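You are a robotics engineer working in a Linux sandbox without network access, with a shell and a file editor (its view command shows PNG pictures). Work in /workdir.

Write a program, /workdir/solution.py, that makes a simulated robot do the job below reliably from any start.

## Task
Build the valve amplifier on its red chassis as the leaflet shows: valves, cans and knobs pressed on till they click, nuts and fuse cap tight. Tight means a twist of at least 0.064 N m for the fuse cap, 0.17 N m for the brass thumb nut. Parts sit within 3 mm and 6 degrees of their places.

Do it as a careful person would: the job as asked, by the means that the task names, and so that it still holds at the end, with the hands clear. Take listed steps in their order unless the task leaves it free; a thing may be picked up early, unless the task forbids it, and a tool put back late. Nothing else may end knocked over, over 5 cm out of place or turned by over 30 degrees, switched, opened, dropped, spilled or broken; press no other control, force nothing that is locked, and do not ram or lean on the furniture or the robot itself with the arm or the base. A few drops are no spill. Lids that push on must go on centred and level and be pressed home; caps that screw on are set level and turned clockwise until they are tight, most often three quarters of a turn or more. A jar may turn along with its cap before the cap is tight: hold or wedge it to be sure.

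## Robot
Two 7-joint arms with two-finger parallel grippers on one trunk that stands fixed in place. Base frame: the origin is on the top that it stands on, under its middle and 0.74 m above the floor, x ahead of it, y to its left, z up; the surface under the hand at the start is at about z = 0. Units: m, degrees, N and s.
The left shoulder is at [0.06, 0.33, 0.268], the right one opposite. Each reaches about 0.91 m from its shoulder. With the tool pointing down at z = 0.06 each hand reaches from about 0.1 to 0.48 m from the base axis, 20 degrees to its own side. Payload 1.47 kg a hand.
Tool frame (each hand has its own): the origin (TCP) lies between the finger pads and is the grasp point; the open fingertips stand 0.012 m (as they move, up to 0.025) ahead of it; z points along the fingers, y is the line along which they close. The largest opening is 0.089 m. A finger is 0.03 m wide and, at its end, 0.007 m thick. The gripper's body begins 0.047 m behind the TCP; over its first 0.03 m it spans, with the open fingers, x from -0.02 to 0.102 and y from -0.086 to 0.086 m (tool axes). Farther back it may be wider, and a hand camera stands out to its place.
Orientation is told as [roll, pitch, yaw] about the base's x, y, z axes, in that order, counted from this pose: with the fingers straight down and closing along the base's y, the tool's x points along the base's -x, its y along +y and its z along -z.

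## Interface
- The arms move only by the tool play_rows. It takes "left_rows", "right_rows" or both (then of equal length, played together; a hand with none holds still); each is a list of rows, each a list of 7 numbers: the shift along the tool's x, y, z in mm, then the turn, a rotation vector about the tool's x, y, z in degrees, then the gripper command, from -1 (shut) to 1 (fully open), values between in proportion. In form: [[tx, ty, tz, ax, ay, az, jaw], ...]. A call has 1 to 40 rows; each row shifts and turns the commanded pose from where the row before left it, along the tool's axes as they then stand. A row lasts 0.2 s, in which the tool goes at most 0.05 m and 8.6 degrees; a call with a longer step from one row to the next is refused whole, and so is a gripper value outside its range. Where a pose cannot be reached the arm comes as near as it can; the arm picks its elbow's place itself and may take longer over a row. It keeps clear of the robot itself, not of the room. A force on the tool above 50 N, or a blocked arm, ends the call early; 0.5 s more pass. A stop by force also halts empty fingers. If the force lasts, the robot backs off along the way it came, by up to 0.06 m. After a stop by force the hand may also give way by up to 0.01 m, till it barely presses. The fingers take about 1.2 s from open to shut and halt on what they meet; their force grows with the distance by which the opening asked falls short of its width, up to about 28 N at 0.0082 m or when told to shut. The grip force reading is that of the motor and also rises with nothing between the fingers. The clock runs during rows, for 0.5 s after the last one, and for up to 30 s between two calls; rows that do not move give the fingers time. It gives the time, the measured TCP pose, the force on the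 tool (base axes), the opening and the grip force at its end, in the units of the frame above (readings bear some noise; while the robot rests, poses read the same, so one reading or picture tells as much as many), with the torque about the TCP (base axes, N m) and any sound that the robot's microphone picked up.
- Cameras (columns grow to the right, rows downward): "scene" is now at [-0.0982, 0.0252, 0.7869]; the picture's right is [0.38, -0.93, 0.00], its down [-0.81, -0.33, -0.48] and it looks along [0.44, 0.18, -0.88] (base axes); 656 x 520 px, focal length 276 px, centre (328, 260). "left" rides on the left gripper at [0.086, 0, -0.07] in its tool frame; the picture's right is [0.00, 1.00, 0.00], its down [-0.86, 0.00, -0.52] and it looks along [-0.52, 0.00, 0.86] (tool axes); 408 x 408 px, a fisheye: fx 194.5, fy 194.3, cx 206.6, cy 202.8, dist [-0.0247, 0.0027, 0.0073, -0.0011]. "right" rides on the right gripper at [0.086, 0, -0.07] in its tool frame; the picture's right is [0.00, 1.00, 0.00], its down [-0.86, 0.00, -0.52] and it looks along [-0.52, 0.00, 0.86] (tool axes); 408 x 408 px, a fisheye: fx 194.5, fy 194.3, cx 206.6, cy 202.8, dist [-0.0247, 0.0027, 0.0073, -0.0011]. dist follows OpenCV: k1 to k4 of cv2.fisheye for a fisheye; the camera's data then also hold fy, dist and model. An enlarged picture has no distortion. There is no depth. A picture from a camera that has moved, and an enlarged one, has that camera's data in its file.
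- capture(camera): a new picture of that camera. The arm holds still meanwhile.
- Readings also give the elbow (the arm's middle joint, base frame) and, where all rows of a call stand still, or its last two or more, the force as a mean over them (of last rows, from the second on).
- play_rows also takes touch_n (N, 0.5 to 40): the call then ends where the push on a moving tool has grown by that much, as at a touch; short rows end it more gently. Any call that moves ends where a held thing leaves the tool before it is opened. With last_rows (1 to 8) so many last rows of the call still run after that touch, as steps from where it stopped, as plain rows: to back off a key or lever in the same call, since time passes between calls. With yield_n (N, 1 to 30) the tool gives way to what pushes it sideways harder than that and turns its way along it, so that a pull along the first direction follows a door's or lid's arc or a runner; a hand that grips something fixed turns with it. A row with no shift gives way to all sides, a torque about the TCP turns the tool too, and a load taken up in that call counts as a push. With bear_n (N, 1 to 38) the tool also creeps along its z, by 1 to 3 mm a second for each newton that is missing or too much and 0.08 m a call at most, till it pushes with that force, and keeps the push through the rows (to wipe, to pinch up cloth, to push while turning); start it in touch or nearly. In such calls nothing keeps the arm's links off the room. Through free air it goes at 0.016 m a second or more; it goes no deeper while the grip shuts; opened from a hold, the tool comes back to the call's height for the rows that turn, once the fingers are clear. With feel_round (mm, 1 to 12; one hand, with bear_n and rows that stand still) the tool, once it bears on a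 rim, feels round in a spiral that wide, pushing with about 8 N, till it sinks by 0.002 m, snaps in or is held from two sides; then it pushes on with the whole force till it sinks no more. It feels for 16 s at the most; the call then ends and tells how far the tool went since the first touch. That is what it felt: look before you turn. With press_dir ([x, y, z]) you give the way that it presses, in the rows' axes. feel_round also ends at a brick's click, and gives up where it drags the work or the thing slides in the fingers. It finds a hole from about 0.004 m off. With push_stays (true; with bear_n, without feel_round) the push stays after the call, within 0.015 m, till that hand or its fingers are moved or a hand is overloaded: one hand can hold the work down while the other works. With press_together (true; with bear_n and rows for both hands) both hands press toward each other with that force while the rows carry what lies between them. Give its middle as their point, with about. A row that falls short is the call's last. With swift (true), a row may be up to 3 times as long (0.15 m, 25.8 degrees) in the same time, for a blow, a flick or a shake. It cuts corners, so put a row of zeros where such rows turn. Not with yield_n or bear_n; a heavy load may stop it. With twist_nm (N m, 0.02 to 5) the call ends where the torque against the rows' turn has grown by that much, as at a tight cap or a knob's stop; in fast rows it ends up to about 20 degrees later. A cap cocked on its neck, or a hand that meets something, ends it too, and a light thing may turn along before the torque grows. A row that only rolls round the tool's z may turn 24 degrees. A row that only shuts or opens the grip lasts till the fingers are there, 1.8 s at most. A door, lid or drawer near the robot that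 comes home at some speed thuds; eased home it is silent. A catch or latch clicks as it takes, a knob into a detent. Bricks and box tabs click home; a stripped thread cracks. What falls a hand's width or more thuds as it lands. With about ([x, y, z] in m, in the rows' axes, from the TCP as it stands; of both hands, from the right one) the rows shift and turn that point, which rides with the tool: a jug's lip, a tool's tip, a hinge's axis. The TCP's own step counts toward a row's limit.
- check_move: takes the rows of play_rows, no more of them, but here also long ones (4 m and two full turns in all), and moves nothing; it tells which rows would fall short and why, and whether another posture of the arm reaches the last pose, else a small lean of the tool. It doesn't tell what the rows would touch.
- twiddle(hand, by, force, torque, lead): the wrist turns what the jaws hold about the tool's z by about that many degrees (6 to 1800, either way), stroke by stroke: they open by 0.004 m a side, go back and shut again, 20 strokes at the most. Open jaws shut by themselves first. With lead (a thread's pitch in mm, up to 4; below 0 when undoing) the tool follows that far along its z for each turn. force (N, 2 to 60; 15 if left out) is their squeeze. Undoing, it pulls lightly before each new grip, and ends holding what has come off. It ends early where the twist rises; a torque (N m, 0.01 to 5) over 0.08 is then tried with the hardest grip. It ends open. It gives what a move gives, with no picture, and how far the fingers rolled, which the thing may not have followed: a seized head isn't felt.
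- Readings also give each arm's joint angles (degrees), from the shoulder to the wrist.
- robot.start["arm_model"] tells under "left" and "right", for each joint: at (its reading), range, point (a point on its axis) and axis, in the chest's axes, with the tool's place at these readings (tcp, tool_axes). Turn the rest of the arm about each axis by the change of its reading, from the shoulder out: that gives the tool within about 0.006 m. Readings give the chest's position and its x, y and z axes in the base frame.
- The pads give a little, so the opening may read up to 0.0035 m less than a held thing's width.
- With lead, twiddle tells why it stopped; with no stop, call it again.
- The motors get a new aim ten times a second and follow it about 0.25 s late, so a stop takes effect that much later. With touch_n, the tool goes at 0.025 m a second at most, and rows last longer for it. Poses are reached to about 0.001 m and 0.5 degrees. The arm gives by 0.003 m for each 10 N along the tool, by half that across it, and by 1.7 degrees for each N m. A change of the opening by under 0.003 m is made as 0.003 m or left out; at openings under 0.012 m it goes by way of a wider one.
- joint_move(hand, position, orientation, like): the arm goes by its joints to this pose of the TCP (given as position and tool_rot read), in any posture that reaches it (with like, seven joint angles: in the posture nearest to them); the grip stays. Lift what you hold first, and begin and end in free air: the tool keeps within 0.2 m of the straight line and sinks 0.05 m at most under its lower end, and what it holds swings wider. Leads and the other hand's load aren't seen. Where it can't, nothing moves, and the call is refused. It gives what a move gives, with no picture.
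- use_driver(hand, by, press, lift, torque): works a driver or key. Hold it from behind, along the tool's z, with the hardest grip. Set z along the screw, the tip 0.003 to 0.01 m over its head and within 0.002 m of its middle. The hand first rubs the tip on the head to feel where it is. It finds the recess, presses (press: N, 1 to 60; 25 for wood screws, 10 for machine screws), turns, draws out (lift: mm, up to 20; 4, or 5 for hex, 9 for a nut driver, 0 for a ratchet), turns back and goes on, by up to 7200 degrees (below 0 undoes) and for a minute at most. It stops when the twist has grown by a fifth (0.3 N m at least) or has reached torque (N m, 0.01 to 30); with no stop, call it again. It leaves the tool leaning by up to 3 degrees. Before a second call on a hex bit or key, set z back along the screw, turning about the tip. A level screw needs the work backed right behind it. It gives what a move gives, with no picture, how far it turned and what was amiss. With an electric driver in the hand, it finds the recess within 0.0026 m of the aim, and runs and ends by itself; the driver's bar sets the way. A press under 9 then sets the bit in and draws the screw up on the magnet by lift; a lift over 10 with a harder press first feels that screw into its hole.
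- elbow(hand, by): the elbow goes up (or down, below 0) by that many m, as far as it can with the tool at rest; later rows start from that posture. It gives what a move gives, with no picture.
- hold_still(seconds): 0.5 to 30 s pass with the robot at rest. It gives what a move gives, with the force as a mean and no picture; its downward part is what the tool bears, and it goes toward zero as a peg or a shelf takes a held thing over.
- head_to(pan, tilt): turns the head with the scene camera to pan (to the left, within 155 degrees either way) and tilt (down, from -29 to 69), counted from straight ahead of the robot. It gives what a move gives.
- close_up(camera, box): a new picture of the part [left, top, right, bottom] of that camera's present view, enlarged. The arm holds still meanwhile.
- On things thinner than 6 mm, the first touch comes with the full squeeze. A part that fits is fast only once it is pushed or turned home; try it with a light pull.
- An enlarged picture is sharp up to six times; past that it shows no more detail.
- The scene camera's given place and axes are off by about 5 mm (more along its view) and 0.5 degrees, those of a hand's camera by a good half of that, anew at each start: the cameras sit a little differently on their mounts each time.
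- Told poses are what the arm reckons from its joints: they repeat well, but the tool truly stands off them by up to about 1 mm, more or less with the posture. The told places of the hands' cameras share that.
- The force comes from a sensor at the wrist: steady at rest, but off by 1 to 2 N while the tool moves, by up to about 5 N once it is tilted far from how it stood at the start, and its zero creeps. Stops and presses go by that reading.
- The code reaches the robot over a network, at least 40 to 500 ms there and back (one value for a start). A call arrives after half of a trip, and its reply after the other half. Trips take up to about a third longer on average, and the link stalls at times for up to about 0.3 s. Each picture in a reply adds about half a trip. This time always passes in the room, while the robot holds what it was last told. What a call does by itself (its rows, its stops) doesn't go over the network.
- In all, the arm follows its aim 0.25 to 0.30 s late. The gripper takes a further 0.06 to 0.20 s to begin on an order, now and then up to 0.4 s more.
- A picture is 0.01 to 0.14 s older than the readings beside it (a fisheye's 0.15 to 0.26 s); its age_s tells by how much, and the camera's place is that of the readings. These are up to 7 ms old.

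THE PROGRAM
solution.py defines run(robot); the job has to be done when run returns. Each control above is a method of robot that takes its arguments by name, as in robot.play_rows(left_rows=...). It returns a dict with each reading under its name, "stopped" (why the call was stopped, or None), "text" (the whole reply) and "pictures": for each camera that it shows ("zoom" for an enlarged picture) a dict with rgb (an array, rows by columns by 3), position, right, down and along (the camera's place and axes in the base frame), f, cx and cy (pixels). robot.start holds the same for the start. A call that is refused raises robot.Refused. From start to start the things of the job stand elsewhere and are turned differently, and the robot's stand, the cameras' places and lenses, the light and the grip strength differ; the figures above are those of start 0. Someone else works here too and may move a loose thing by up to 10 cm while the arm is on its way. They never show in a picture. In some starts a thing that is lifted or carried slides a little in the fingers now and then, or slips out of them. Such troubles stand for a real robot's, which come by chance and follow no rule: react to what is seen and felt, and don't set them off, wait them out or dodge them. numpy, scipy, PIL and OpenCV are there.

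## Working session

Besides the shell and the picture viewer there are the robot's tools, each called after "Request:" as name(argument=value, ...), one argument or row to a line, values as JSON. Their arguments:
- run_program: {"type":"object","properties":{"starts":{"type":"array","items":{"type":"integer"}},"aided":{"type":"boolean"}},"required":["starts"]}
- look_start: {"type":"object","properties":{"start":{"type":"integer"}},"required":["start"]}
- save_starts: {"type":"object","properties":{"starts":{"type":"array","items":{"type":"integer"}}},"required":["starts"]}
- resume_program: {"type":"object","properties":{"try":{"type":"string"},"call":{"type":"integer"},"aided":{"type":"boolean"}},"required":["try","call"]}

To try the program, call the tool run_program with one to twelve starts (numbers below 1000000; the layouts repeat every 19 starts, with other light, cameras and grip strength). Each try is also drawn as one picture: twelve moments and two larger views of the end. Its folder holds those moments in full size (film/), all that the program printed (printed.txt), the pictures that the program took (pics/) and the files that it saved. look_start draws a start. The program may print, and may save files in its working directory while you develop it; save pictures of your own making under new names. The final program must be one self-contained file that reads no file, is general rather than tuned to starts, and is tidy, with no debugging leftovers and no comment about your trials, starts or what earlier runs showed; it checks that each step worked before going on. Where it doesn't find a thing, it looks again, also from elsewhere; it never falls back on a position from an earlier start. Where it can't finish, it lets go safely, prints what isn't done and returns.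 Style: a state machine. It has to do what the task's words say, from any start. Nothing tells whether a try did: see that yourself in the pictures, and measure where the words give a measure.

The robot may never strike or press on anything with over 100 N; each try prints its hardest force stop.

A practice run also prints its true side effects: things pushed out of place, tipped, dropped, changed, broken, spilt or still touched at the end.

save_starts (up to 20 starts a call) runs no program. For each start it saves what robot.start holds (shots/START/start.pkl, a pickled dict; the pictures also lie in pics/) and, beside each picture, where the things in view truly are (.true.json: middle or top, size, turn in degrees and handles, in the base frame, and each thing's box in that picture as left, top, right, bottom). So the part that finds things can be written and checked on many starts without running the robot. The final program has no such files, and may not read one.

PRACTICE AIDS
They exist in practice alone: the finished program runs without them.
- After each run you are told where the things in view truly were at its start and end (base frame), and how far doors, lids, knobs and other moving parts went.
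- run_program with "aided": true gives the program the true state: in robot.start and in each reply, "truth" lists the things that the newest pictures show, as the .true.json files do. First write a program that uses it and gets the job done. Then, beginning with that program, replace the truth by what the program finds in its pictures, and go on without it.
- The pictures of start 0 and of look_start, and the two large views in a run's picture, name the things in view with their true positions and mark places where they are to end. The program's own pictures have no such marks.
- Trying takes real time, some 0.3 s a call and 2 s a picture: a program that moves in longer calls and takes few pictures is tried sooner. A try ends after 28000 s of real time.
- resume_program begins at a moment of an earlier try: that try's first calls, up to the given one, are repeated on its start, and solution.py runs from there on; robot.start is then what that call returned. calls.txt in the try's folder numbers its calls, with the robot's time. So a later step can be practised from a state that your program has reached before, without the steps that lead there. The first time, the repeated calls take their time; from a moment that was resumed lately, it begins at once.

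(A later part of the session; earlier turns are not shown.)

Request:
run_program(
  starts=[5,24,43,62],
)

```text
start 5: the program ran to its end; ended at 23 s after 19 calls; force stops 0; side effects: none; picture: runs/011_start5/film.png
truly, at the start (base frame, m): amplifier chassis middle [0.275, 0.225, 0.077], turned -90.0 degrees; fuse middle [0.23, 0.01, 0.025], turned -90.0 degrees; valve guard middle [0.375, -0.07, 0.02], turned -90.0 degrees; small valve middle [0.318, 0.461, 0.019], turned -171.0 degrees; screening can middle [0.284, 0.377, 0.014], turned -90.0 degrees; power valve middle [0.305, 0.01, 0.053], turned -90.0 degrees; small valve middle [0.399, 0.409, 0.02], turned -167.0 degrees; screening can middle [0.323, 0.581, 0.023], turned 68.0 degrees; power valve middle [0.305, -0.07, 0.053], turned -90.0 degrees; rectifier valve middle [0.293, -0.122, 0.024], turned 21.0 degrees; cream knob middle [0.221, 0.503, 0.019], turned -80.0 degrees; cream knob middle [0.179, 0.6, 0.014], turned -36.0 degrees; cream knob middle [0.234, 0.396, 0.019], turned 85.0 degrees; fuse cap middle [0.253, -0.073, 0.021], turned -85.0 degrees; brass thumb nut middle [0.255, -0.199, 0.016], turned -16.0 degrees; brass thumb nut middle [0.079, -0.127, 0.007], turned 168.0 degrees
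truly, at the end (base frame, m): amplifier chassis middle [0.275, 0.225, 0.077], turned -90.0 degrees; fuse middle [0.23, 0.01, 0.025], turned -90.0 degrees; valve guard middle [0.375, -0.07, 0.02], turned -90.0 degrees; small valve middle [0.318, 0.461, 0.019], turned -171.0 degrees; screening can middle [0.284, 0.377, 0.014], turned -90.0 degrees; power valve middle [0.305, 0.01, 0.053], turned -90.0 degrees; small valve middle [0.399, 0.409, 0.02], turned -167.0 degrees; screening can middle [0.323, 0.581, 0.023], turned 68.0 degrees; power valve middle [0.305, -0.07, 0.053], turned -90.0 degrees; rectifier valve middle [0.293, -0.122, 0.024], turned 21.0 degrees; cream knob middle [0.221, 0.503, 0.019], turned -80.0 degrees; cream knob middle [0.179, 0.6, 0.014], turned -36.0 degrees; cream knob middle [0.234, 0.396, 0.019], turned 85.0 degrees; fuse cap middle [0.253, -0.073, 0.021], turned -85.0 degrees; brass thumb nut middle [0.255, -0.199, 0.016], turned -16.0 degrees; brass thumb nut middle [0.079, -0.127, 0.007], turned 168.0 degrees
park 2.4 [-21, -30, -24, 139, -12, 70, 12] err 1.0
left hand would fall short: row 6, 7, 8, 9, 10 (row 6: the arm would meet the robot's body; short by 0.008 m and 0.0 degrees; no clear posture reaches the last pose from 
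above (0.122, 0.425) -123 4.2 [-34, -86, -12, 167, -12, 99, 20] err 7.4 left hand out of reach, approached as far as the arm can: row 3 (row 3: the arm would meet the robot's body; short by 0.008 m and 0.0 degrees)
  down 5.0 [-34, -87, -12, 167, -12, 99, 20] err 159.4 left hand out of reach, approached as far as the arm can: row 1 (row 1: the arm would meet the robot's body; short by 0.039 m and 0.0 degrees)
  up 6.4 [-31, -68, -7, 135, -7, 112, 20] err 160.5
  park 7.8 [-23, -26, -18, 110, -8, 95, 10] err 160.1
  elbow 8.7 [-23, -26, -18, 110, -8, 94, 10] err 159.6 left hand out of reach, approached as far as the arm can: row 1
every row is in reach
above (0.199, 0.401) -60 10.2 [-43, -60, 6, 134, 5, 105, 82] err 159.5
  down 11.6 [-41, -72, 9, 165, 8, 87, 81] err 159.9
  up 13.0 [-43, -60, 6, 134, 5, 105, 81] err 160.5
  park 14.4 [-22, -26, -19, 110, -8, 95, 10] err 159.9
  elbow 15.3 [-22, -26, -19, 110, -8, 94, 10] err 159.7 left hand out of reach, approached as far as the arm can: row 1
every row is in reach
above (0.199, 0.401) 120 17.5 [9, -63, -14, 134, -13, 108, -62] err 159.6
  down 18.9 [4, -76, -21, 164, -20, 92, -62] err 159.3
  up 20.3 [9, -63, -14, 134, -13, 108, -62] err 159.7
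  park 22.3 [-23, -26, -18, 110, -8, 94, 10] err 160.3
  elbow 23.2 [-23, -26, -18, 110, -8, 94, 10] err 159.7 left hand out of reach, approached as far as the arm can: row 1
35.10879611968994

start 24: the program ran to its end; ended at 31 s after 19 calls; force stops 0; side effects: none; picture: runs/011_start24/film.png
truly, at the start (base frame, m): amplifier chassis middle [0.275, 0.225, 0.077], turned -90.0 degrees; fuse middle [0.23, 0.01, 0.025], turned -90.0 degrees; valve guard middle [0.375, -0.07, 0.02], turned -90.0 degrees; small valve middle [0.318, 0.461, 0.019], turned -171.0 degrees; screening can middle [0.284, 0.377, 0.014], turned -90.0 degrees; power valve middle [0.305, 0.01, 0.053], turned -90.0 degrees; small valve middle [0.399, 0.409, 0.02], turned -167.0 degrees; screening can middle [0.323, 0.581, 0.023], turned 68.0 degrees; power valve middle [0.305, -0.07, 0.053], turned -90.0 degrees; rectifier valve middle [0.293, -0.122, 0.024], turned 21.0 degrees; cream knob middle [0.221, 0.503, 0.019], turned -80.0 degrees; cream knob middle [0.179, 0.6, 0.014], turned -36.0 degrees; cream knob middle [0.234, 0.396, 0.019], turned 85.0 degrees; fuse cap middle [0.253, -0.073, 0.021], turned -85.0 degrees; brass thumb nut middle [0.255, -0.199, 0.016], turned -16.0 degrees; brass thumb nut middle [0.079, -0.127, 0.007], turned 168.0 degrees
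truly, at the end (base frame, m): amplifier chassis middle [0.275, 0.225, 0.077], turned -90.0 degrees; fuse middle [0.23, 0.01, 0.025], turned -90.0 degrees; valve guard middle [0.375, -0.07, 0.02], turned -90.0 degrees; small valve middle [0.318, 0.461, 0.019], turned -171.0 degrees; screening can middle [0.284, 0.377, 0.014], turned -90.0 degrees; power valve middle [0.305, 0.01, 0.053], turned -90.0 degrees; small valve middle [0.399, 0.409, 0.02], turned -167.0 degrees; screening can middle [0.323, 0.581, 0.023], turned 68.0 degrees; power valve middle [0.305, -0.07, 0.053], turned -90.0 degrees; rectifier valve middle [0.293, -0.122, 0.024], turned 21.0 degrees; cream knob middle [0.221, 0.503, 0.019], turned -80.0 degrees; cream knob middle [0.179, 0.6, 0.014], turned -36.0 degrees; cream knob middle [0.234, 0.396, 0.019], turned 85.0 degrees; fuse cap middle [0.253, -0.073, 0.021], turned -85.0 degrees; brass thumb nut middle [0.255, -0.199, 0.016], turned -16.0 degrees; brass thumb nut middle [0.079, -0.127, 0.007], turned 168.0 degrees
park 2.2 [-19, -31, -25, 139, -13, 70, 13] err 0.9
left hand would fall short: row 19 (row 19: joint 4, 7 at its end (1 is at the shoulder); short by 0.011 m and 0.0 degrees; another posture of the arm reaches the last po
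above (0.218, 0.27) 0 5.4 [57, -76, -24, 163, -23, 92, -130] err 0.8
  down 7.7 [5, -69, 23, 181, 22, 68, -175] err 10.0 left hand out of reach, approached as far as the arm can: row 3 (row 3: joint 4, 7 at its end (1 is at the shoulder); short by 0.01 m and 0.0 degrees)
  up 8.7 [8, -70, 14, 175, 14, 75, -171] err 69.4 left hand out of reach, approached as far as the arm can: row 2 (row 2: the arm would meet the robot's body; short by 0.039 m and 0.0 degrees)
  park 11.8 [-86, -29, 35, 147, 19, 58, -14] err 68.2
  elbow 12.8 [-77, -27, 27, 148, 14, 57, -10] err 69.1 left hand out of reach, approached as far as the arm can: row 1
left hand would fall short: row 10, 11 (row 10: joint 2, 4 at its end (1 is at the shoulder); short by 0.03 m and 0.0 degrees; another posture of the arm reaches the last
above (0.16, 0.46) -30 14.6 [-83, -80, 30, 175, 30, 84, 70] err 68.9
  down 17.1 [-5, -115, -80, 181, -80, 115, 146] err 2.6 left hand out of reach, approached as far as the arm can: row 3 (row 3: joint 2, 4 at its end (1 is at the shoulder); short by 0.03 m and 0.0 degrees)
  up 18.4 [11, -91, -33, 161, -35, 107, 150] err 2.6
  park 20.3 [53, -89, -51, 131, -61, 118, 62] err 2.0
  elbow 21.9 [11, -44, -47, 137, -31, 78, 31] err 2.1
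left hand would fall short: row 10 (row 10: joint 2, 4 at its end (1 is at the shoulder); short by 0.031 m and 0.0 degrees; another posture of the arm reaches the last po
above (0.14, 0.45) 150 24.9 [-39, -78, -10, 166, -10, 92, -72] err 1.6
  down 26.6 [-8, -116, -64, 181, -63, 115, -37] err 32.0 left hand out of reach, approached as far as the arm can: row 4 (row 4: joint 2, 4 at its end (1 is at the shoulder); short by 0.031 m and 0.0 degrees
  up 28.0 [15, -93, -28, 156, -30, 114, -27] err 32.4
  park 29.6 [13, -44, -46, 132, -30, 84, 31] err 31.3
  elbow 31.0 [-27, -29, -17, 134, -9, 75, 10] err 31.3 left hand out of reach, approached as far as the arm can: row 1
44.866942167282104

start 43: the program ran to its end; ended at 14 s after 7 calls; force stops 0; side effects: none; picture: runs/011_start43/film.png
truly, at the start (base frame, m): amplifier chassis middle [0.275, 0.225, 0.077], turned -90.0 degrees; fuse middle [0.23, 0.01, 0.025], turned -90.0 degrees; valve guard middle [0.375, -0.07, 0.02], turned -90.0 degrees; small valve middle [0.318, 0.461, 0.019], turned -171.0 degrees; screening can middle [0.284, 0.377, 0.014], turned -90.0 degrees; power valve middle [0.305, 0.01, 0.053], turned -90.0 degrees; small valve middle [0.399, 0.409, 0.02], turned -167.0 degrees; screening can middle [0.323, 0.581, 0.023], turned 68.0 degrees; power valve middle [0.305, -0.07, 0.053], turned -90.0 degrees; rectifier valve middle [0.293, -0.122, 0.024], turned 21.0 degrees; cream knob middle [0.221, 0.503, 0.019], turned -80.0 degrees; cream knob middle [0.179, 0.6, 0.014], turned -36.0 degrees; cream knob middle [0.234, 0.396, 0.019], turned 85.0 degrees; fuse cap middle [0.253, -0.073, 0.021], turned -85.0 degrees; brass thumb nut middle [0.255, -0.199,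 0.016], turned -16.0 degrees; brass thumb nut middle [0.079, -0.127, 0.007], turned 168.0 degrees
truly, at the end (base frame, m): amplifier chassis middle [0.275, 0.225, 0.077], turned -90.0 degrees; fuse middle [0.23, 0.01, 0.025], turned -90.0 degrees; valve guard middle [0.375, -0.07, 0.02], turned -90.0 degrees; small valve middle [0.318, 0.461, 0.019], turned -171.0 degrees; screening can middle [0.284, 0.377, 0.014], turned -90.0 degrees; power valve middle [0.305, 0.01, 0.053], turned -90.0 degrees; small valve middle [0.399, 0.409, 0.02], turned -167.0 degrees; screening can middle [0.323, 0.581, 0.023], turned 68.0 degrees; power valve middle [0.305, -0.07, 0.053], turned -90.0 degrees; rectifier valve middle [0.293, -0.122, 0.024], turned 21.0 degrees; cream knob middle [0.221, 0.503, 0.019], turned -80.0 degrees; cream knob middle [0.179, 0.6, 0.014], turned -36.0 degrees; cream knob middle [0.234, 0.396, 0.019], turned 85.0 degrees; fuse cap middle [0.253, -0.073, 0.021], turned -85.0 degrees; brass thumb nut middle [0.255, -0.199, 0.016], turned -16.0 degrees; brass thumb nut middle [0.079, -0.127, 0.007], turned 168.0 degrees
park 2.4 [-24, -30, -21, 139, -11, 70, 11] err 1.0
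opp r 5.7 [57, -16, -46, 155, 94, 73, -55] err 0.5
opp l 5.7 [64, -17, -52, 155, 93, 72, -146] err 0.5
[0.072, 0.3981, 0.5579] [0.0679, -0.388, 0.56]
 park r 9.2 [30, -39, 7, 147, 5, 72, -16] err 0.6
 park l 9.2 [-24, -30, -21, 139, -10, 70, 11] err 1.3
opp r 11.5 [95, -61, -76, 156, 70, 29, -139] err 0.4
opp l 11.5 [31, -11, -20, 155, 96, 81, -55] err 0.9
[0.061, 0.3509, 0.565] [0.1318, -0.5739, 0.4221]
 park r 14.0 [29, -39, 8, 147, 5, 72, -16] err 0.4
 park l 14.0 [-23, -30, -22, 139, -11, 70, 12] err 0.8
24.085435152053833

start 62: the program ran to its end; ended at 11 s after 17 calls; force stops 0; side effects: none; picture: runs/011_start62/film.png
truly, at the start (base frame, m): amplifier chassis middle [0.275, 0.225, 0.077], turned -90.0 degrees; fuse middle [0.23, 0.01, 0.025], turned -90.0 degrees; valve guard middle [0.375, -0.07, 0.02], turned -90.0 degrees; small valve middle [0.318, 0.461, 0.019], turned -171.0 degrees; screening can middle [0.284, 0.377, 0.014], turned -90.0 degrees; power valve middle [0.305, 0.01, 0.053], turned -90.0 degrees; small valve middle [0.399, 0.409, 0.02], turned -167.0 degrees; screening can middle [0.323, 0.581, 0.023], turned 68.0 degrees; power valve middle [0.305, -0.07, 0.053], turned -90.0 degrees; rectifier valve middle [0.293, -0.122, 0.024], turned 21.0 degrees; cream knob middle [0.221, 0.503, 0.019], turned -80.0 degrees; cream knob middle [0.179, 0.6, 0.014], turned -36.0 degrees; cream knob middle [0.234, 0.396, 0.019], turned 85.0 degrees; fuse cap middle [0.253, -0.073, 0.021], turned -85.0 degrees; brass thumb nut middle [0.255, -0.199, 0.016], turned -16.0 degrees; brass thumb nut middle [0.079, -0.127, 0.007], turned 168.0 degrees
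truly, at the end (base frame, m): amplifier chassis middle [0.275, 0.225, 0.077], turned -90.0 degrees; fuse middle [0.23, 0.01, 0.025], turned -90.0 degrees; valve guard middle [0.375, -0.07, 0.02], turned -90.0 degrees; small valve middle [0.318, 0.461, 0.019], turned -171.0 degrees; screening can middle [0.284, 0.377, 0.014], turned -90.0 degrees; power valve middle [0.305, 0.01, 0.053], turned -90.0 degrees; small valve middle [0.399, 0.409, 0.02], turned -167.0 degrees; screening can middle [0.323, 0.581, 0.023], turned 68.0 degrees; power valve middle [0.305, -0.07, 0.053], turned -90.0 degrees; rectifier valve middle [0.293, -0.122, 0.024], turned 21.0 degrees; cream knob middle [0.221, 0.503, 0.019], turned -80.0 degrees; cream knob middle [0.179, 0.6, 0.014], turned -36.0 degrees; cream knob middle [0.234, 0.396, 0.019], turned 85.0 degrees; fuse cap middle [0.253, -0.073, 0.021], turned -85.0 degrees; brass thumb nut middle [0.255, -0.199, 0.016], turned -16.0 degrees; brass thumb nut middle [0.079, -0.127, 0.007], turned 168.0 degrees
park 2.2 [-19, -31, -25, 139, -14, 70, 14] err 0.7
right (0.343, 0.333) -90 right hand would fall short: row 13 (row 13: the arm is stretched; short by 0.023 m and 2.0 degrees; another posture of the arm reaches the last pose)
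right (0.398, 0.303) -90 right hand would fall short: row 12 (row 12: the arm is stretched; short by 0.019 m and 1.0 degrees; another posture of the arm reaches the last pose)
right (0.376, 0.253) -90 every row is in reach
right (0.218, 0.325) -90 right hand would fall short: row 16 (row 16: the arm would meet the robot's body; short by 0.024 m and 0.0 degrees; no clear posture reaches the last pose from here; it d
right (0.084, -0.108) -180 every row is in reach
right (0.084, -0.108) -90 every row is in reach
right (0.084, -0.108) 0 every row is in reach
right (0.1, -0.044) -180 every row is in reach
right (0.1, -0.044) -90 every row is in reach
right (0.1, -0.044) 0 every row is in reach
right (0.21, -0.268) -180 right hand would fall short: row 8 (row 8: joint 2, 4 at its end (1 is at the shoulder); short by 0.021 m and 0.0 degrees; another posture of the arm reaches the last pos
right (0.21, -0.268) -90 right hand would fall short: row 8 (row 8: joint 2, 4 at its end (1 is at the shoulder); short by 0.021 m and 0.0 degrees; another posture of the arm reaches the last pos
right (0.21, -0.268) 0 right hand would fall short: row 11, 12, 13 (row 11: the arm would meet the robot's body; short by 0.01 m and 0.0 degrees; no clear posture reaches the last pose from her
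flip 7.6 [48, -67, -40, 154, 144, -87, -104] err 180.9
down 9.2 [38, -63, -67, 174, 116, -65, -103] err 1.0
up 10.7 [35, -67, -38, 155, 145, -87, -115] err 0.3
26.139569997787476
```

```bash
cd /workdir; ls; ls dev runs shots | head -120
```

```text
dev
pics
runs
shots
solution.py
start0
dev:
base.py
e1.py
e2.py
e3.py
e4.py
e5.py
geo1.py
log.sh
mont.py
pic.py
x.py

runs:
002_start0
003_start0
004_start5
005_start5
006_start0
006_start10
006_start2
006_start3
006_start5
006_start8
007_start5
009_start24
009_start43
009_start5
009_start62
010_start24
010_start43
010_start5
010_start62
011_start24
011_start43
011_start5
011_start62

shots:
0
1
10
11
12
13
14
15
16
17
18
2
24
3
4
43
5
6
62
7
8
9
```

```bash
cd /workdir; cat dev/base.py dev/x.py dev/pic.py
```

```text
import numpy as np, time, pickle
from scipy.spatial.transform import Rotation as Rot
R0=np.diag([-1.,1.,-1.]); UP=np.array([0,0,1.])
def rv(v): return Rot.from_rotvec(v).as_matrix()
def rot_of(rpy): return Rot.from_euler('xyz',rpy,degrees=True).as_matrix()@R0
def rpy_of(R): return Rot.from_matrix(R@R0).as_euler('xyz',degrees=True)
def jaw_of(w): return float(np.clip(2*w/0.0887-1,-1,1))
def unit(v): v=np.asarray(v,float); return v/np.linalg.norm(v)
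def axes(x,z):
    z=unit(z); x=unit(x-np.dot(x,z)*z); return np.stack([x,np.cross(z,x),z],1)
def Y(a): return rot_of([0,0,a])
def hd(a): return np.array([np.cos(np.radians(a)),np.sin(np.radians(a)),0])
def split(R):
    ax=np.cross(-UP,R[:,2]); s=np.linalg.norm(ax); lean=ax/s*np.arctan2(s,-R[2,2]) if s>1e-9 else np.zeros(3)
    x=rv(lean).T@R[:,0]; return lean,np.arctan2(-x[1],-x[0])
def join(lean,yaw): return rv(lean)@rv(UP*yaw)@R0
BASE={'left':np.array([0.06,0.33]),'right':np.array([0.06,-0.33])}
def param(h,p,R):
    lean,yaw=split(R); w=(p-0.2*R[:,2])[:2]-BASE[h]; mid=np.arctan2(w[1],w[0])-np.pi
    return np.r_[p,lean,mid+(yaw-mid+np.pi)%(2*np.pi)-np.pi]
class Bot:
    def __init__(s,robot):
        s.robot=robot; s.r=dict(robot.start); s.n=0
        s.jaw={h:jaw_of(s.r[h+'_grip_width']) if s.r[h+'_grip_force']<10 else -1. for h in BASE}
        s.cmd={h:s.pose(h) for h in BASE}
    def call(s,name,**kw):
        r=getattr(s.robot,name)(**kw); s.n+=1
        if 'left_position' in r: s.r=r
        return r
    def pose(s,h): return np.array(s.r[h+'_position']),rot_of(s.r[h+'_tool_rot'])
    def trace(s,h,way,step,turn):
        p,R=s.cmd[h]; out=[]
        for p1,R1 in way:
            p1=np.array(p1,float); R1=R if R1 is None else R1
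            a,b=param(h,p,R),param(h,p1,R1)
            ang=np.degrees(np.linalg.norm(b[3:6]-a[3:6])+abs(b[6]-a[6]))
            n=int(max(1,np.ceil(np.linalg.norm(p1-p)/step-1e-6),np.ceil(ang/turn-1e-6)))
            for k in range(1,n+1):
                q=a+(b-a)*k/n; out.append((q[:3],join(q[3:6],q[6])))
            p,R=p1,R1
        return out
    def torows(s,h,poses):
        p,R=s.cmd[h]; rows=[]
        for p1,R1 in poses:
            rows.append([float(x) for x in(*(R.T@(p1-p)*1000),*Rot.from_matrix(R.T@R1).as_rotvec(degrees=True),s.jaw[h])]); p,R=p1,R1
        return rows
    def go(s,step=0.048,turn=8.3,fast=False,left=None,right=None,**kw):
        if fast: step,turn=0.08,18; kw['swift']=True
        T={h:s.trace(h,w,step,turn) for h,w in(('left',left),('right',right)) if w}
        n=max(len(t) for t in T.values())
        for t in T.values(): t+= [t[-1]]*(n-len(t))
        for i in range(0,n,40):
            r=s.call('play_rows',**{h+'_rows':s.torows(h,t[i:i+40]) for h,t in T.items()},**kw)
            for h,t in T.items():
                s.cmd[h]=t[i:i+40][-1]
                if r['stopped'] or kw.get('bear_n'): s.cmd[h]=(s.pose(h)[0],s.cmd[h][1] if not r['stopped'] or 'touch_n' in kw else s.pose(h)[1])
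            if r['stopped']: break
        return r
    def move(s,h,p=None,R=None,w=None,**kw):
        if w is not None: s.jaw[h]=jaw_of(w)
        return s.go(**{h:[(s.cmd[h][0] if p is None else p,R)]},**kw)
    def rel(s,h,d,**kw): return s.move(h,s.cmd[h][0]+np.array(d,float),**kw)
    def fine(s,h,p,R,n=1):
        for i in range(n):
            pm,Rm=s.pose(h); pc,Rc=s.cmd[h]
            s.move(h,pc+(p-pm),R@Rm.T@Rc)
    def grip(s,h,w,**kw):
        s.jaw[h]=jaw_of(w)
        return s.call('play_rows',**{h+'_rows':[[0,0,0,0,0,0,s.jaw[h]]]},**kw)
    def show(s,h,tag=''):
        r=s.r
        extra=[l[:200] for l in r['text'].split('\n') if not l.startswith(('left_','right_','time','chest','head pan','left joints','right joints'))]
        print(s.n,tag,'t',r['time'],h[0],(np.array(r[h+'_position'])*1000).round(1).tolist(),r[h+'_tool_rot'],'F',r[h+'_ft_force'],'T',r[h+'_wrist_torque'],'w',r[h+'_grip_width'],r[h+'_grip_force'],*[e.split('; the commanded')[0].replace('the force on the tool changed by as much as was asked','touch') for e in extra])
    def truth(s,*names):
        r=s.call('capture',camera='scene')
        print('   truth',[(t['name'][:9],t['centre'],t['yaw'],t['tilt']) for t in r['truth'] if t['name'] in names])
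    def look(s,h,P,half):
        """zoom of camera h round the point P, half = half angle in degrees"""
        if h=='scene':
            c=s.scene; d=np.array(P)-c['position']; z=d@c['along']
            u,v=c['cx']+c['f']*(d@c['right'])/z,c['cy']+c['f']*(d@c['down'])/z
            a=c['f']*np.tan(np.radians(half))
            return s.call('close_up',camera=h,box=[u-a*656/520,v-a,u+a*656/520,v+a])['pictures']['zoom']
        p,R=s.pose(h); d=R.T@(np.array(P)-p)-np.array([0.086,0,-0.07])
        x,y,z=d[1],d@[-0.8553,0,-0.5181],d@[-0.5181,0,0.8553]
        th=np.arctan2(np.hypot(x,y),z); k=194.5*th*(1-0.0247*th**2+0.0027*th**4+0.0073*th**6)/max(np.hypot(x,y),1e-9)
        u,v=206.6+k*x,202.8+k*y; a=194.5*np.radians(half)
        return s.call('close_up',camera=h,box=[float(u-a),float(v-a),float(u+a),float(v+a)])['pictures']['zoom']
def CH(X,Y,z): return np.array([0.275+Y*1e-3,0.225-X*1e-3,z*1e-3])
OT={'left':'right','right':'left'}
PARK={'left':([0.28,0.58,0.25],Y(-130)),'right':([0.28,-0.15,0.25],Y(-130))}
def pick_lying(b,h,c,head,L,D,sA,yawflip=False,pics=False):
    """returns bottom point & axis in the tool frame"""
    a=hd(head); c=np.array(c); R=axes(a if yawflip else -a,-UP); bot=c-a*L/2
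    p=bot+a*sA+UP*(0.0248-min(0.006,D*0.2))
    b.jaw[h]=jaw_of(D+0.012)
    b.go(fast=True,**{h:[(np.r_[p[:2],0.16],R)]})
    if pics: b.look(h,c,15)
    b.move(h,p); b.grip(h,0); b.show(h,'gripped')
    pm,Rm=b.pose(h); q=Rm.T@(bot-pm); q[1]=0
    b.rel(h,[0,0,0.13])
    return q,np.array([1. if yawflip else -1.,0,0])
def handover(b,A,q,aT,L,D,depth,pics=False):
    B=OT[A]; sg=1 if A=='right' else -1
    up=unit([0,sg,1]); zA=unit([0,sg,-1]); RA=axes(up*aT[0],zA)
    top=np.array([0.31,0.0,0.25]); pA=top-up*L-RA@q
    RB=axes(np.array([1.,0,0]),-up); pB=top+up*(0.0248-depth)
    b.jaw[B]=jaw_of(D+0.016)
    b.go(fast=True,**{A:[(pA,RA)],B:[(pB+up*(depth+0.03),RB)]}); b.show(A,'stationA'); b.show(B,'stationB')
    print(b.r['left_joint angles'],b.r['right_joint angles'])
    pm,Rm=b.pose(A); top=pm+Rm@(q+aT*L); pB=top+up*(0.0248-depth)
    if pics: b.look(A,top-up*L/2,25); b.look(B,top-up*L/2,20); b.look('scene',top,6)
    b.move(B,pB,RB,step=0.03); b.show(B,'in')
    b.grip(B,0); b.show(B,'Bgrip'); b.show(A,'')
    if pics: b.look('scene',top,7)
    b.grip(A,D+0.014); b.show(B,'Aopen')
    b.go(**{A:[(b.cmd[A][0]-zA*0.05,None)]})
    if pics: b.look(A,top-up*L/2,20); b.look(B,top-up*L/2,20)
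    return B,0.0248-depth+L
def pick_up(b,h,xy,tipz,D,R,pics=False):
    p=np.r_[xy,tipz+0.0248]; b.jaw[h]=jaw_of(D+0.014)
    b.go(fast=True,**{h:[(np.r_[p[:2],max(0.2,b.cmd[h][0][2])],R)]})
    if pics: b.look(h,np.r_[xy,tipz],10)
    b.move(h,p); b.fine(h,p,R); b.grip(h,0); b.show(h,'gripped')
    z=b.pose(h)[0][2]
    b.move(h,np.r_[xy,0.24]); return z
def over(b,h,T,R,z):
    b.go(fast=True,**{h:[(np.r_[T[:2],0.24],R)]})
    p=np.r_[T[:2],z]; b.move(h,p); b.fine(h,p,R)
def steps(b,h,n,d=1.5,fmax=28):
    for k in range(n):
        r=b.rel(h,[0,0,-d*1e-3]); b.show(h,'dn')
        if r[h+'_ft_force'][2]>fmax or 'snap' in r['text']: break
def feel(b,h,F,w=3,n=3):
    r=b.call('play_rows',**{h+'_rows':[[0,0,0,0,0,0,b.jaw[h]]]*n},bear_n=F,feel_round=w); b.show(h,'feel'); b.cmd[h]=b.pose(h)
def leave(b,h,w):
    b.grip(h,w); b.show(h,'open'); b.move(h,np.r_[b.cmd[h][0][:2],0.24])
def where(b,name,near):
    r=b.call('capture',camera='scene')
    return np.array(min((t['centre'] for t in r['truth'] if t['name']==name),key=lambda c:np.linalg.norm(np.array(c[:2])-near)))
def guard(b):
    h='right'; R=Y(-90)
    z=pick_up(b,h,[0.305,-0.07],0.066,0.032,R)
    over(b,h,CH(78,-5,0),R,z-0.011+0.060); feel(b,h,28); leave(b,h,0.044)
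    z=pick_up(b,h,[0.375,-0.07],0.0135,0.038,R)-0.017
    over(b,h,CH(0,-5,0),R,z+0.156)
    b.rel(h,[0,0,-0.025],step=0.005,touch_n=4); b.show(h); leave(b,h,0.05)

def turn(b,h,deg,per,**kw):
    n=int(np.ceil(abs(deg)/per)); r=b.call('play_rows',**{h+'_rows':[[0,0,0,0,0,deg/n,b.jaw[h]]]*n},**kw)
    if r['stopped'] or 'bear_n' in kw: b.cmd[h]=b.pose(h)
    else: b.cmd[h]=(b.cmd[h][0],b.cmd[h][1]@rv([0,0,np.radians(deg)]))
    b.show(h,'turn'); return r
import json,glob,numpy as np
from PIL import Image
def load(f):
    if f.endswith('.png'): f=f[:-4]
    c=json.load(open(f+'.json'))
    for k in('position','right','down','along'): c[k]=np.array(c[k],float)
    c['rgb']=np.array(Image.open(f+'.png').convert('RGB')); c['name']=f
    return c
import cv2
def proj(c,X):
    d=np.asarray(X)-c['position']; z=d@c['along']
    return np.stack([c['cx']+c['f']*(d@c['right'])/z-.5,c['cy']+c['f']*(d@c['down'])/z-.5],-1)
def rect(cs,x0,x1,y0,y1,z=0.01,res=0.0006):
    """top view: rows = -x, cols = -y"""
    xs=np.arange(x1,x0,-res); ys=np.arange(y1,y0,-res)
    X=np.stack(np.broadcast_arrays(xs[:,None],ys[None,:],z),-1)
    out=np.zeros(X.shape[:2]+(3,),np.uint8); best=np.zeros(X.shape[:2])
    for c in cs:
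        uv=proj(c,X).astype(np.float32); H,W=c['rgb'].shape[:2]
        m=np.minimum(np.minimum(uv[...,0],W-1-uv[...,0]),np.minimum(uv[...,1],H-1-uv[...,1]))
        im=cv2.remap(c['rgb'],uv[...,0],uv[...,1],cv2.INTER_CUBIC); s=m>best
        out[s]=im[s]; best[s]=m[s]
    return out
def zooms(run): return [load(f) for f in sorted(glob.glob(f'runs/{run}/pics/*zoom.png'))]
```

```bash
cd /workdir; cat dev/geo1.py dev/mont.py dev/log.sh; ls pics shots/0 shots/0/pics runs/006_start0/pics | head -150; python3 -c "
import json
print(open('shots/0/pics/000_scene.true.json').read()[:3000])"
```

```text
import sys; sys.path.insert(0,'dev')
from pic import *
from scipy.optimize import least_squares
from scipy.spatial.transform import Rotation as Rot
import cv2
from scipy.ndimage import map_coordinates, gaussian_filter
P={int(f.split('/')[-1][:3]):load(f) for f in glob.glob('runs/004_start5/pics/*zoom.png')}
def cam(c,he):
    R=np.stack([c['right'],c['down'],c['along']],1)
    return c['position']+R@he[:3]*1e-3, R@Rot.from_rotvec(np.radians(he[3:6])).as_matrix()
def proj(c,he,X):
    p,R=cam(c,he); d=(X-p)@R
    return np.stack([c['cx']+c['f']*d[...,0]/d[...,2],c['cy']+c['f']*d[...,1]/d[...,2]],-1)
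def W(q): q=np.asarray(q)*1e-3; return np.stack([0.275+q[...,1],0.225-q[...,0],q[...,2]],-1)
obs={'p2':{3:(234,192),4:(42,191),14:(217,213),23:(179,198)},'p1':{3:(341,191),4:(155,190),14:(217,318),15:(217,143),23:(72,201),24:(257,201)},
's2':{4:(282,190),5:(94,190),15:(216,245),24:(132,200)},'s1':{4:(378,189),5:(186,190),15:(216,315),16:(215,172),25:(229,201)},
'r':{4:(207,316),14:(93,365),15:(88,186),24:(206,77)},
'postB':{3:(73,219),14:(224,198),23:(337,295)},'postA':{5:(343,215),16:(219,370),25:(82,300)},
'fuse':{3:(205,84),14:(342,189),23:(196,297)},'k3':{3:(368,87),4:(184,80),14:(323,347),24:(227,297)},'k2':{4:(301,79),5:(113,86),15:(320,265),24:(117,297)},'k1':{5:(228,85),15:(313,346),25:(199,293)},
'scB1':{3:(129,338),14:(51,149),23:(306,102)},'scB2':{3:(266,337),14:(68,299),23:(159,103)},'scA2':{4:(340,344),5:(149,336),15:(86,338),25:(254,105)},'scA1':{5:(285,335),16:(101,281),25:(108,106)}}
N=list(obs)
def res(x):
    r=[]
    for i,n in enumerate(N):
        for k,uv in obs[n].items(): r+=list(proj(P[k],x[:6],W(x[6+3*i:9+3*i]))-uv)
    return np.r_[r,x[:3]/3,x[3:6]/0.3]
x=least_squares(res,np.r_[np.zeros(6),np.tile([0,0,50.],len(N))]).x
print(x[:6].round(2),np.std(res(x)))
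for i,n in enumerate(N): print(n,x[6+3*i:9+3*i].round(1))
# refine with ring edges
he=x[:6]; G={n:x[6+3*i:9+3*i] for i,n in enumerate(N)}
rings=[('p1',16.5,10),('p2',16.5,10),('s1',12,6.3),('s2',12,6.3)]
y=np.r_[he,np.concatenate([np.r_[G[n],a,b] for n,a,b in rings])]
t=np.linspace(0,2*np.pi,72,endpoint=False)
def circ(q,r): return W(np.stack([q[0]+r*np.cos(t),q[1]+r*np.sin(t),q[2]+0*t],1))
for it in range(4):
    M=[]
    for k,c in P.items():
        g=gaussian_filter(c['rgb'][...,1].astype(float),0.7)
        for i in range(4):
            q=y[6+5*i:11+5*i]
            for j,sg in((3,-1),(4,1)):
                a=proj(c,y,circ(q,q[j])); n=proj(c,y,circ(q,q[j]+.1))-a; 
                tg=np.roll(a,-1,0)-np.roll(a,1,0); nn=np.stack([tg[:,1],-tg[:,0]],1); nn/=np.linalg.norm(nn,axis=1)[:,None]; n=nn*np.sign((nn*n).sum(1))[:,None]
                s=np.arange(-4,4.01,.25); S=a[:,None]+n[:,None]*s[None,:,None]
                v=map_coordinates(g,[S[...,1]-.5,S[...,0]-.5],order=3,cval=0); d=np.gradient(v,axis=1)*sg; m=d.argmax(1)
                ok=(d.max(1)>6)&(m>0)&(m<len(s)-1)&(a.min(1)>6)&(a.max(1)<402)
                M.append((k,i,j,ok,a+n*s[m][:,None],n))
    def r2(y):
        return np.concatenate([((proj(P[k],y,circ(y[6+5*i:],y[6+5*i+j]))-e)*n).sum(1)[ok] for k,i,j,ok,e,n in M]+[y[:3]/3,y[3:6]/.3])
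    y=least_squares(r2,y,loss='soft_l1',f_scale=.5).x
print(y[:6].round(2),np.std(r2(y))); print(y[6:].reshape(4,5).round(2))
import sys,glob
from PIL import Image, ImageDraw
def mont(files,out='pics/m.png',cols=4,w=400):
    ims=[Image.open(f).convert('RGB') for f in files]
    h=max(int(w*i.height/i.width) for i in ims)
    W=Image.new('RGB',(cols*w,((len(ims)+cols-1)//cols)*h))
    for k,(i,f) in enumerate(zip(ims,files)):
        i=i.resize((w,int(w*i.height/i.width)),Image.LANCZOS) if i.width!=w else i
        ImageDraw.Draw(i).text((3,3),f.split('/')[-1][:-4],fill=(255,255,0))
        W.paste(i,((k%cols)*w,(k//cols)*h))
    W.save(out)
if __name__=='__main__':
    mont(sys.argv[3:],cols=int(sys.argv[1]),w=int(sys.argv[2]))
sed -e 's/stops so far.*//' -e 's/stopped in row \([0-9]*\) ([a-z]* hand)/STOP \1/' -e 's/the [a-z]* tool went since the first touch/went/' "$@" | cut -c1-250
pics:
leaf.png
m.png

runs/006_start0/pics:
000_left.json
000_left.png
000_right.json
000_right.png
000_scene.json
000_scene.png
002_scene.json
002_scene.png
003_zoom.json
003_zoom.png
004_zoom.json
004_zoom.png
005_zoom.json
005_zoom.png
006_zoom.json
006_zoom.png
007_zoom.json
007_zoom.png
008_zoom.json
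008_zoom.png
009_zoom.json
009_zoom.png
010_zoom.json
010_zoom.png
011_zoom.json
011_zoom.png
013_zoom.json
013_zoom.png
014_zoom.json
014_zoom.png
015_zoom.json
015_zoom.png
016_zoom.json
016_zoom.png
017_zoom.json
017_zoom.png
018_zoom.json
018_zoom.png
019_zoom.json
019_zoom.png
020_zoom.json
020_zoom.png
023_zoom.json
023_zoom.png
025_zoom.json
025_zoom.png
027_zoom.json
027_zoom.png

shots/0:
pics
start.pkl

shots/0/pics:
000_left.json
000_left.png
000_left.true.json
000_right.json
000_right.png
000_right.true.json
000_scene.json
000_scene.png
000_scene.true.json
{"time_s": 0.0, "things": [{"name": "amplifier chassis", "centre": [0.291, 0.206, 0.077], "size": [0.27, 0.17, 0.153], "yaw": -159.0, "tilt": 0, "foot_top_z": [0.0, 0.153], "box": [287, 198, 346, 297]}, {"name": "fuse", "centre": [0.23, 0.01, 0.025], "size": [0.006, 0.006, 0.032], "yaw": -90.0, "tilt": 0, "foot_top_z": [0.009, 0.041]}, {"name": "valve guard", "centre": [0.375, -0.07, 0.02], "size": [0.26, 0.038, 0.006], "yaw": -90.0, "tilt": 0, "foot_top_z": [0.017, 0.023], "box": [368, 245, 452, 283]}, {"name": "small valve", "centre": [0.444, 0.349, 0.011], "size": [0.021, 0.021, 0.056], "yaw": 147.0, "tilt": 90, "foot_top_z": [-0.003, 0.024], "box": [293, 203, 304, 215]}, {"name": "screening can", "centre": [0.346, 0.51, 0.023], "size": [0.029, 0.028, 0.063], "yaw": 131.0, "tilt": 90, "foot_top_z": [0.009, 0.037], "box": [239, 204, 250, 223]}, {"name": "power valve", "centre": [0.305, 0.01, 0.053], "size": [0.032, 0.032, 0.083], "yaw": -90.0, "tilt": 0, "foot_top_z": [0.011, 0.094], "box": [374, 259, 387, 277]}, {"name": "small valve", "centre": [0.336, 0.412, 0.019], "size": [0.021, 0.021, 0.056], "yaw": -166.0, "tilt": 90, "foot_top_z": [0.007, 0.032], "box": [260, 221, 276, 228]}, {"name": "screening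 can", "centre": [0.181, 0.501, 0.021], "size": [0.029, 0.028, 0.063], "yaw": 79.0, "tilt": 77, "foot_top_z": [0.0, 0.043]}, {"name": "power valve", "centre": [0.305, -0.07, 0.053], "size": [0.032, 0.032, 0.083], "yaw": -90.0, "tilt": 0, "foot_top_z": [0.011, 0.094], "box": [399, 269, 414, 287]}, {"name": "rectifier valve", "centre": [0.306, -0.185, 0.024], "size": [0.03, 0.03, 0.071], "yaw": -13.0, "tilt": 92, "foot_top_z": [0.008, 0.039], "box": [434, 285, 450, 306]}, {"name": "cream knob", "centre": [0.262, 0.649, 0.01], "size": [0.023, 0.023, 0.019], "yaw": -92.0, "tilt": 180, "foot_top_z": [0.0, 0.019]}, {"name": "cream knob", "centre": [0.213, 0.371, 0.011], "size": [0.023, 0.023, 0.019], "yaw": 170.0, "tilt": 86, "foot_top_z": [-0.004, 0.027]}, {"name": "cream knob", "centre": [0.415, 0.51, 0.019], "size": [0.023, 0.023, 0.019], "yaw": 90.0, "tilt": 0, "foot_top_z": [0.009, 0.028], "box": [251, 196, 258, 204]}, {"name": "fuse cap", "centre": [0.255, -0.06, 0.021], "size": [0.023, 0.023, 0.032], "yaw": 71.0, "tilt": 90, "foot_top_z": [0.009, 0.032], "box": [392, 289, 401, 302]}, {"name": "brass thumb nut", "centre": [0.181, -0.152, 0.009], "size": [0.024, 0.024, 0.014], "yaw": -4.0, "tilt": 21, "foot_top_z": [-0.002, 0.021], "box": [415, 326, 425, 336]}, {"name": "brass thumb nut", "centre": [0.198, -0.094, 0.016], "size": [0.024, 0.024, 0.014], "yaw": 178.0, "tilt": 0, "foot_top_z": [0.009, 0.023], "box": [397, 312, 407, 322]}]}
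```

View /workdir/start0/pics/000_scene.png

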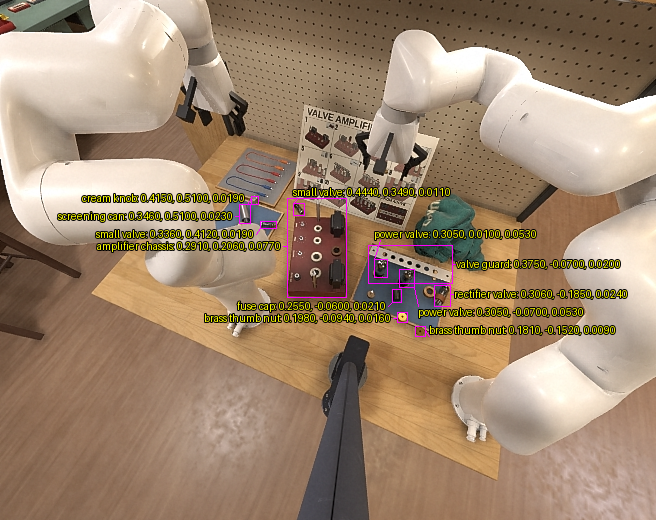

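```bash
cd /workdir; python3 dev/mont.py 4 408 $(ls runs/006_start0/pics/*zoom.png | sed -n 2,9p)
```

```text
(no output)
```

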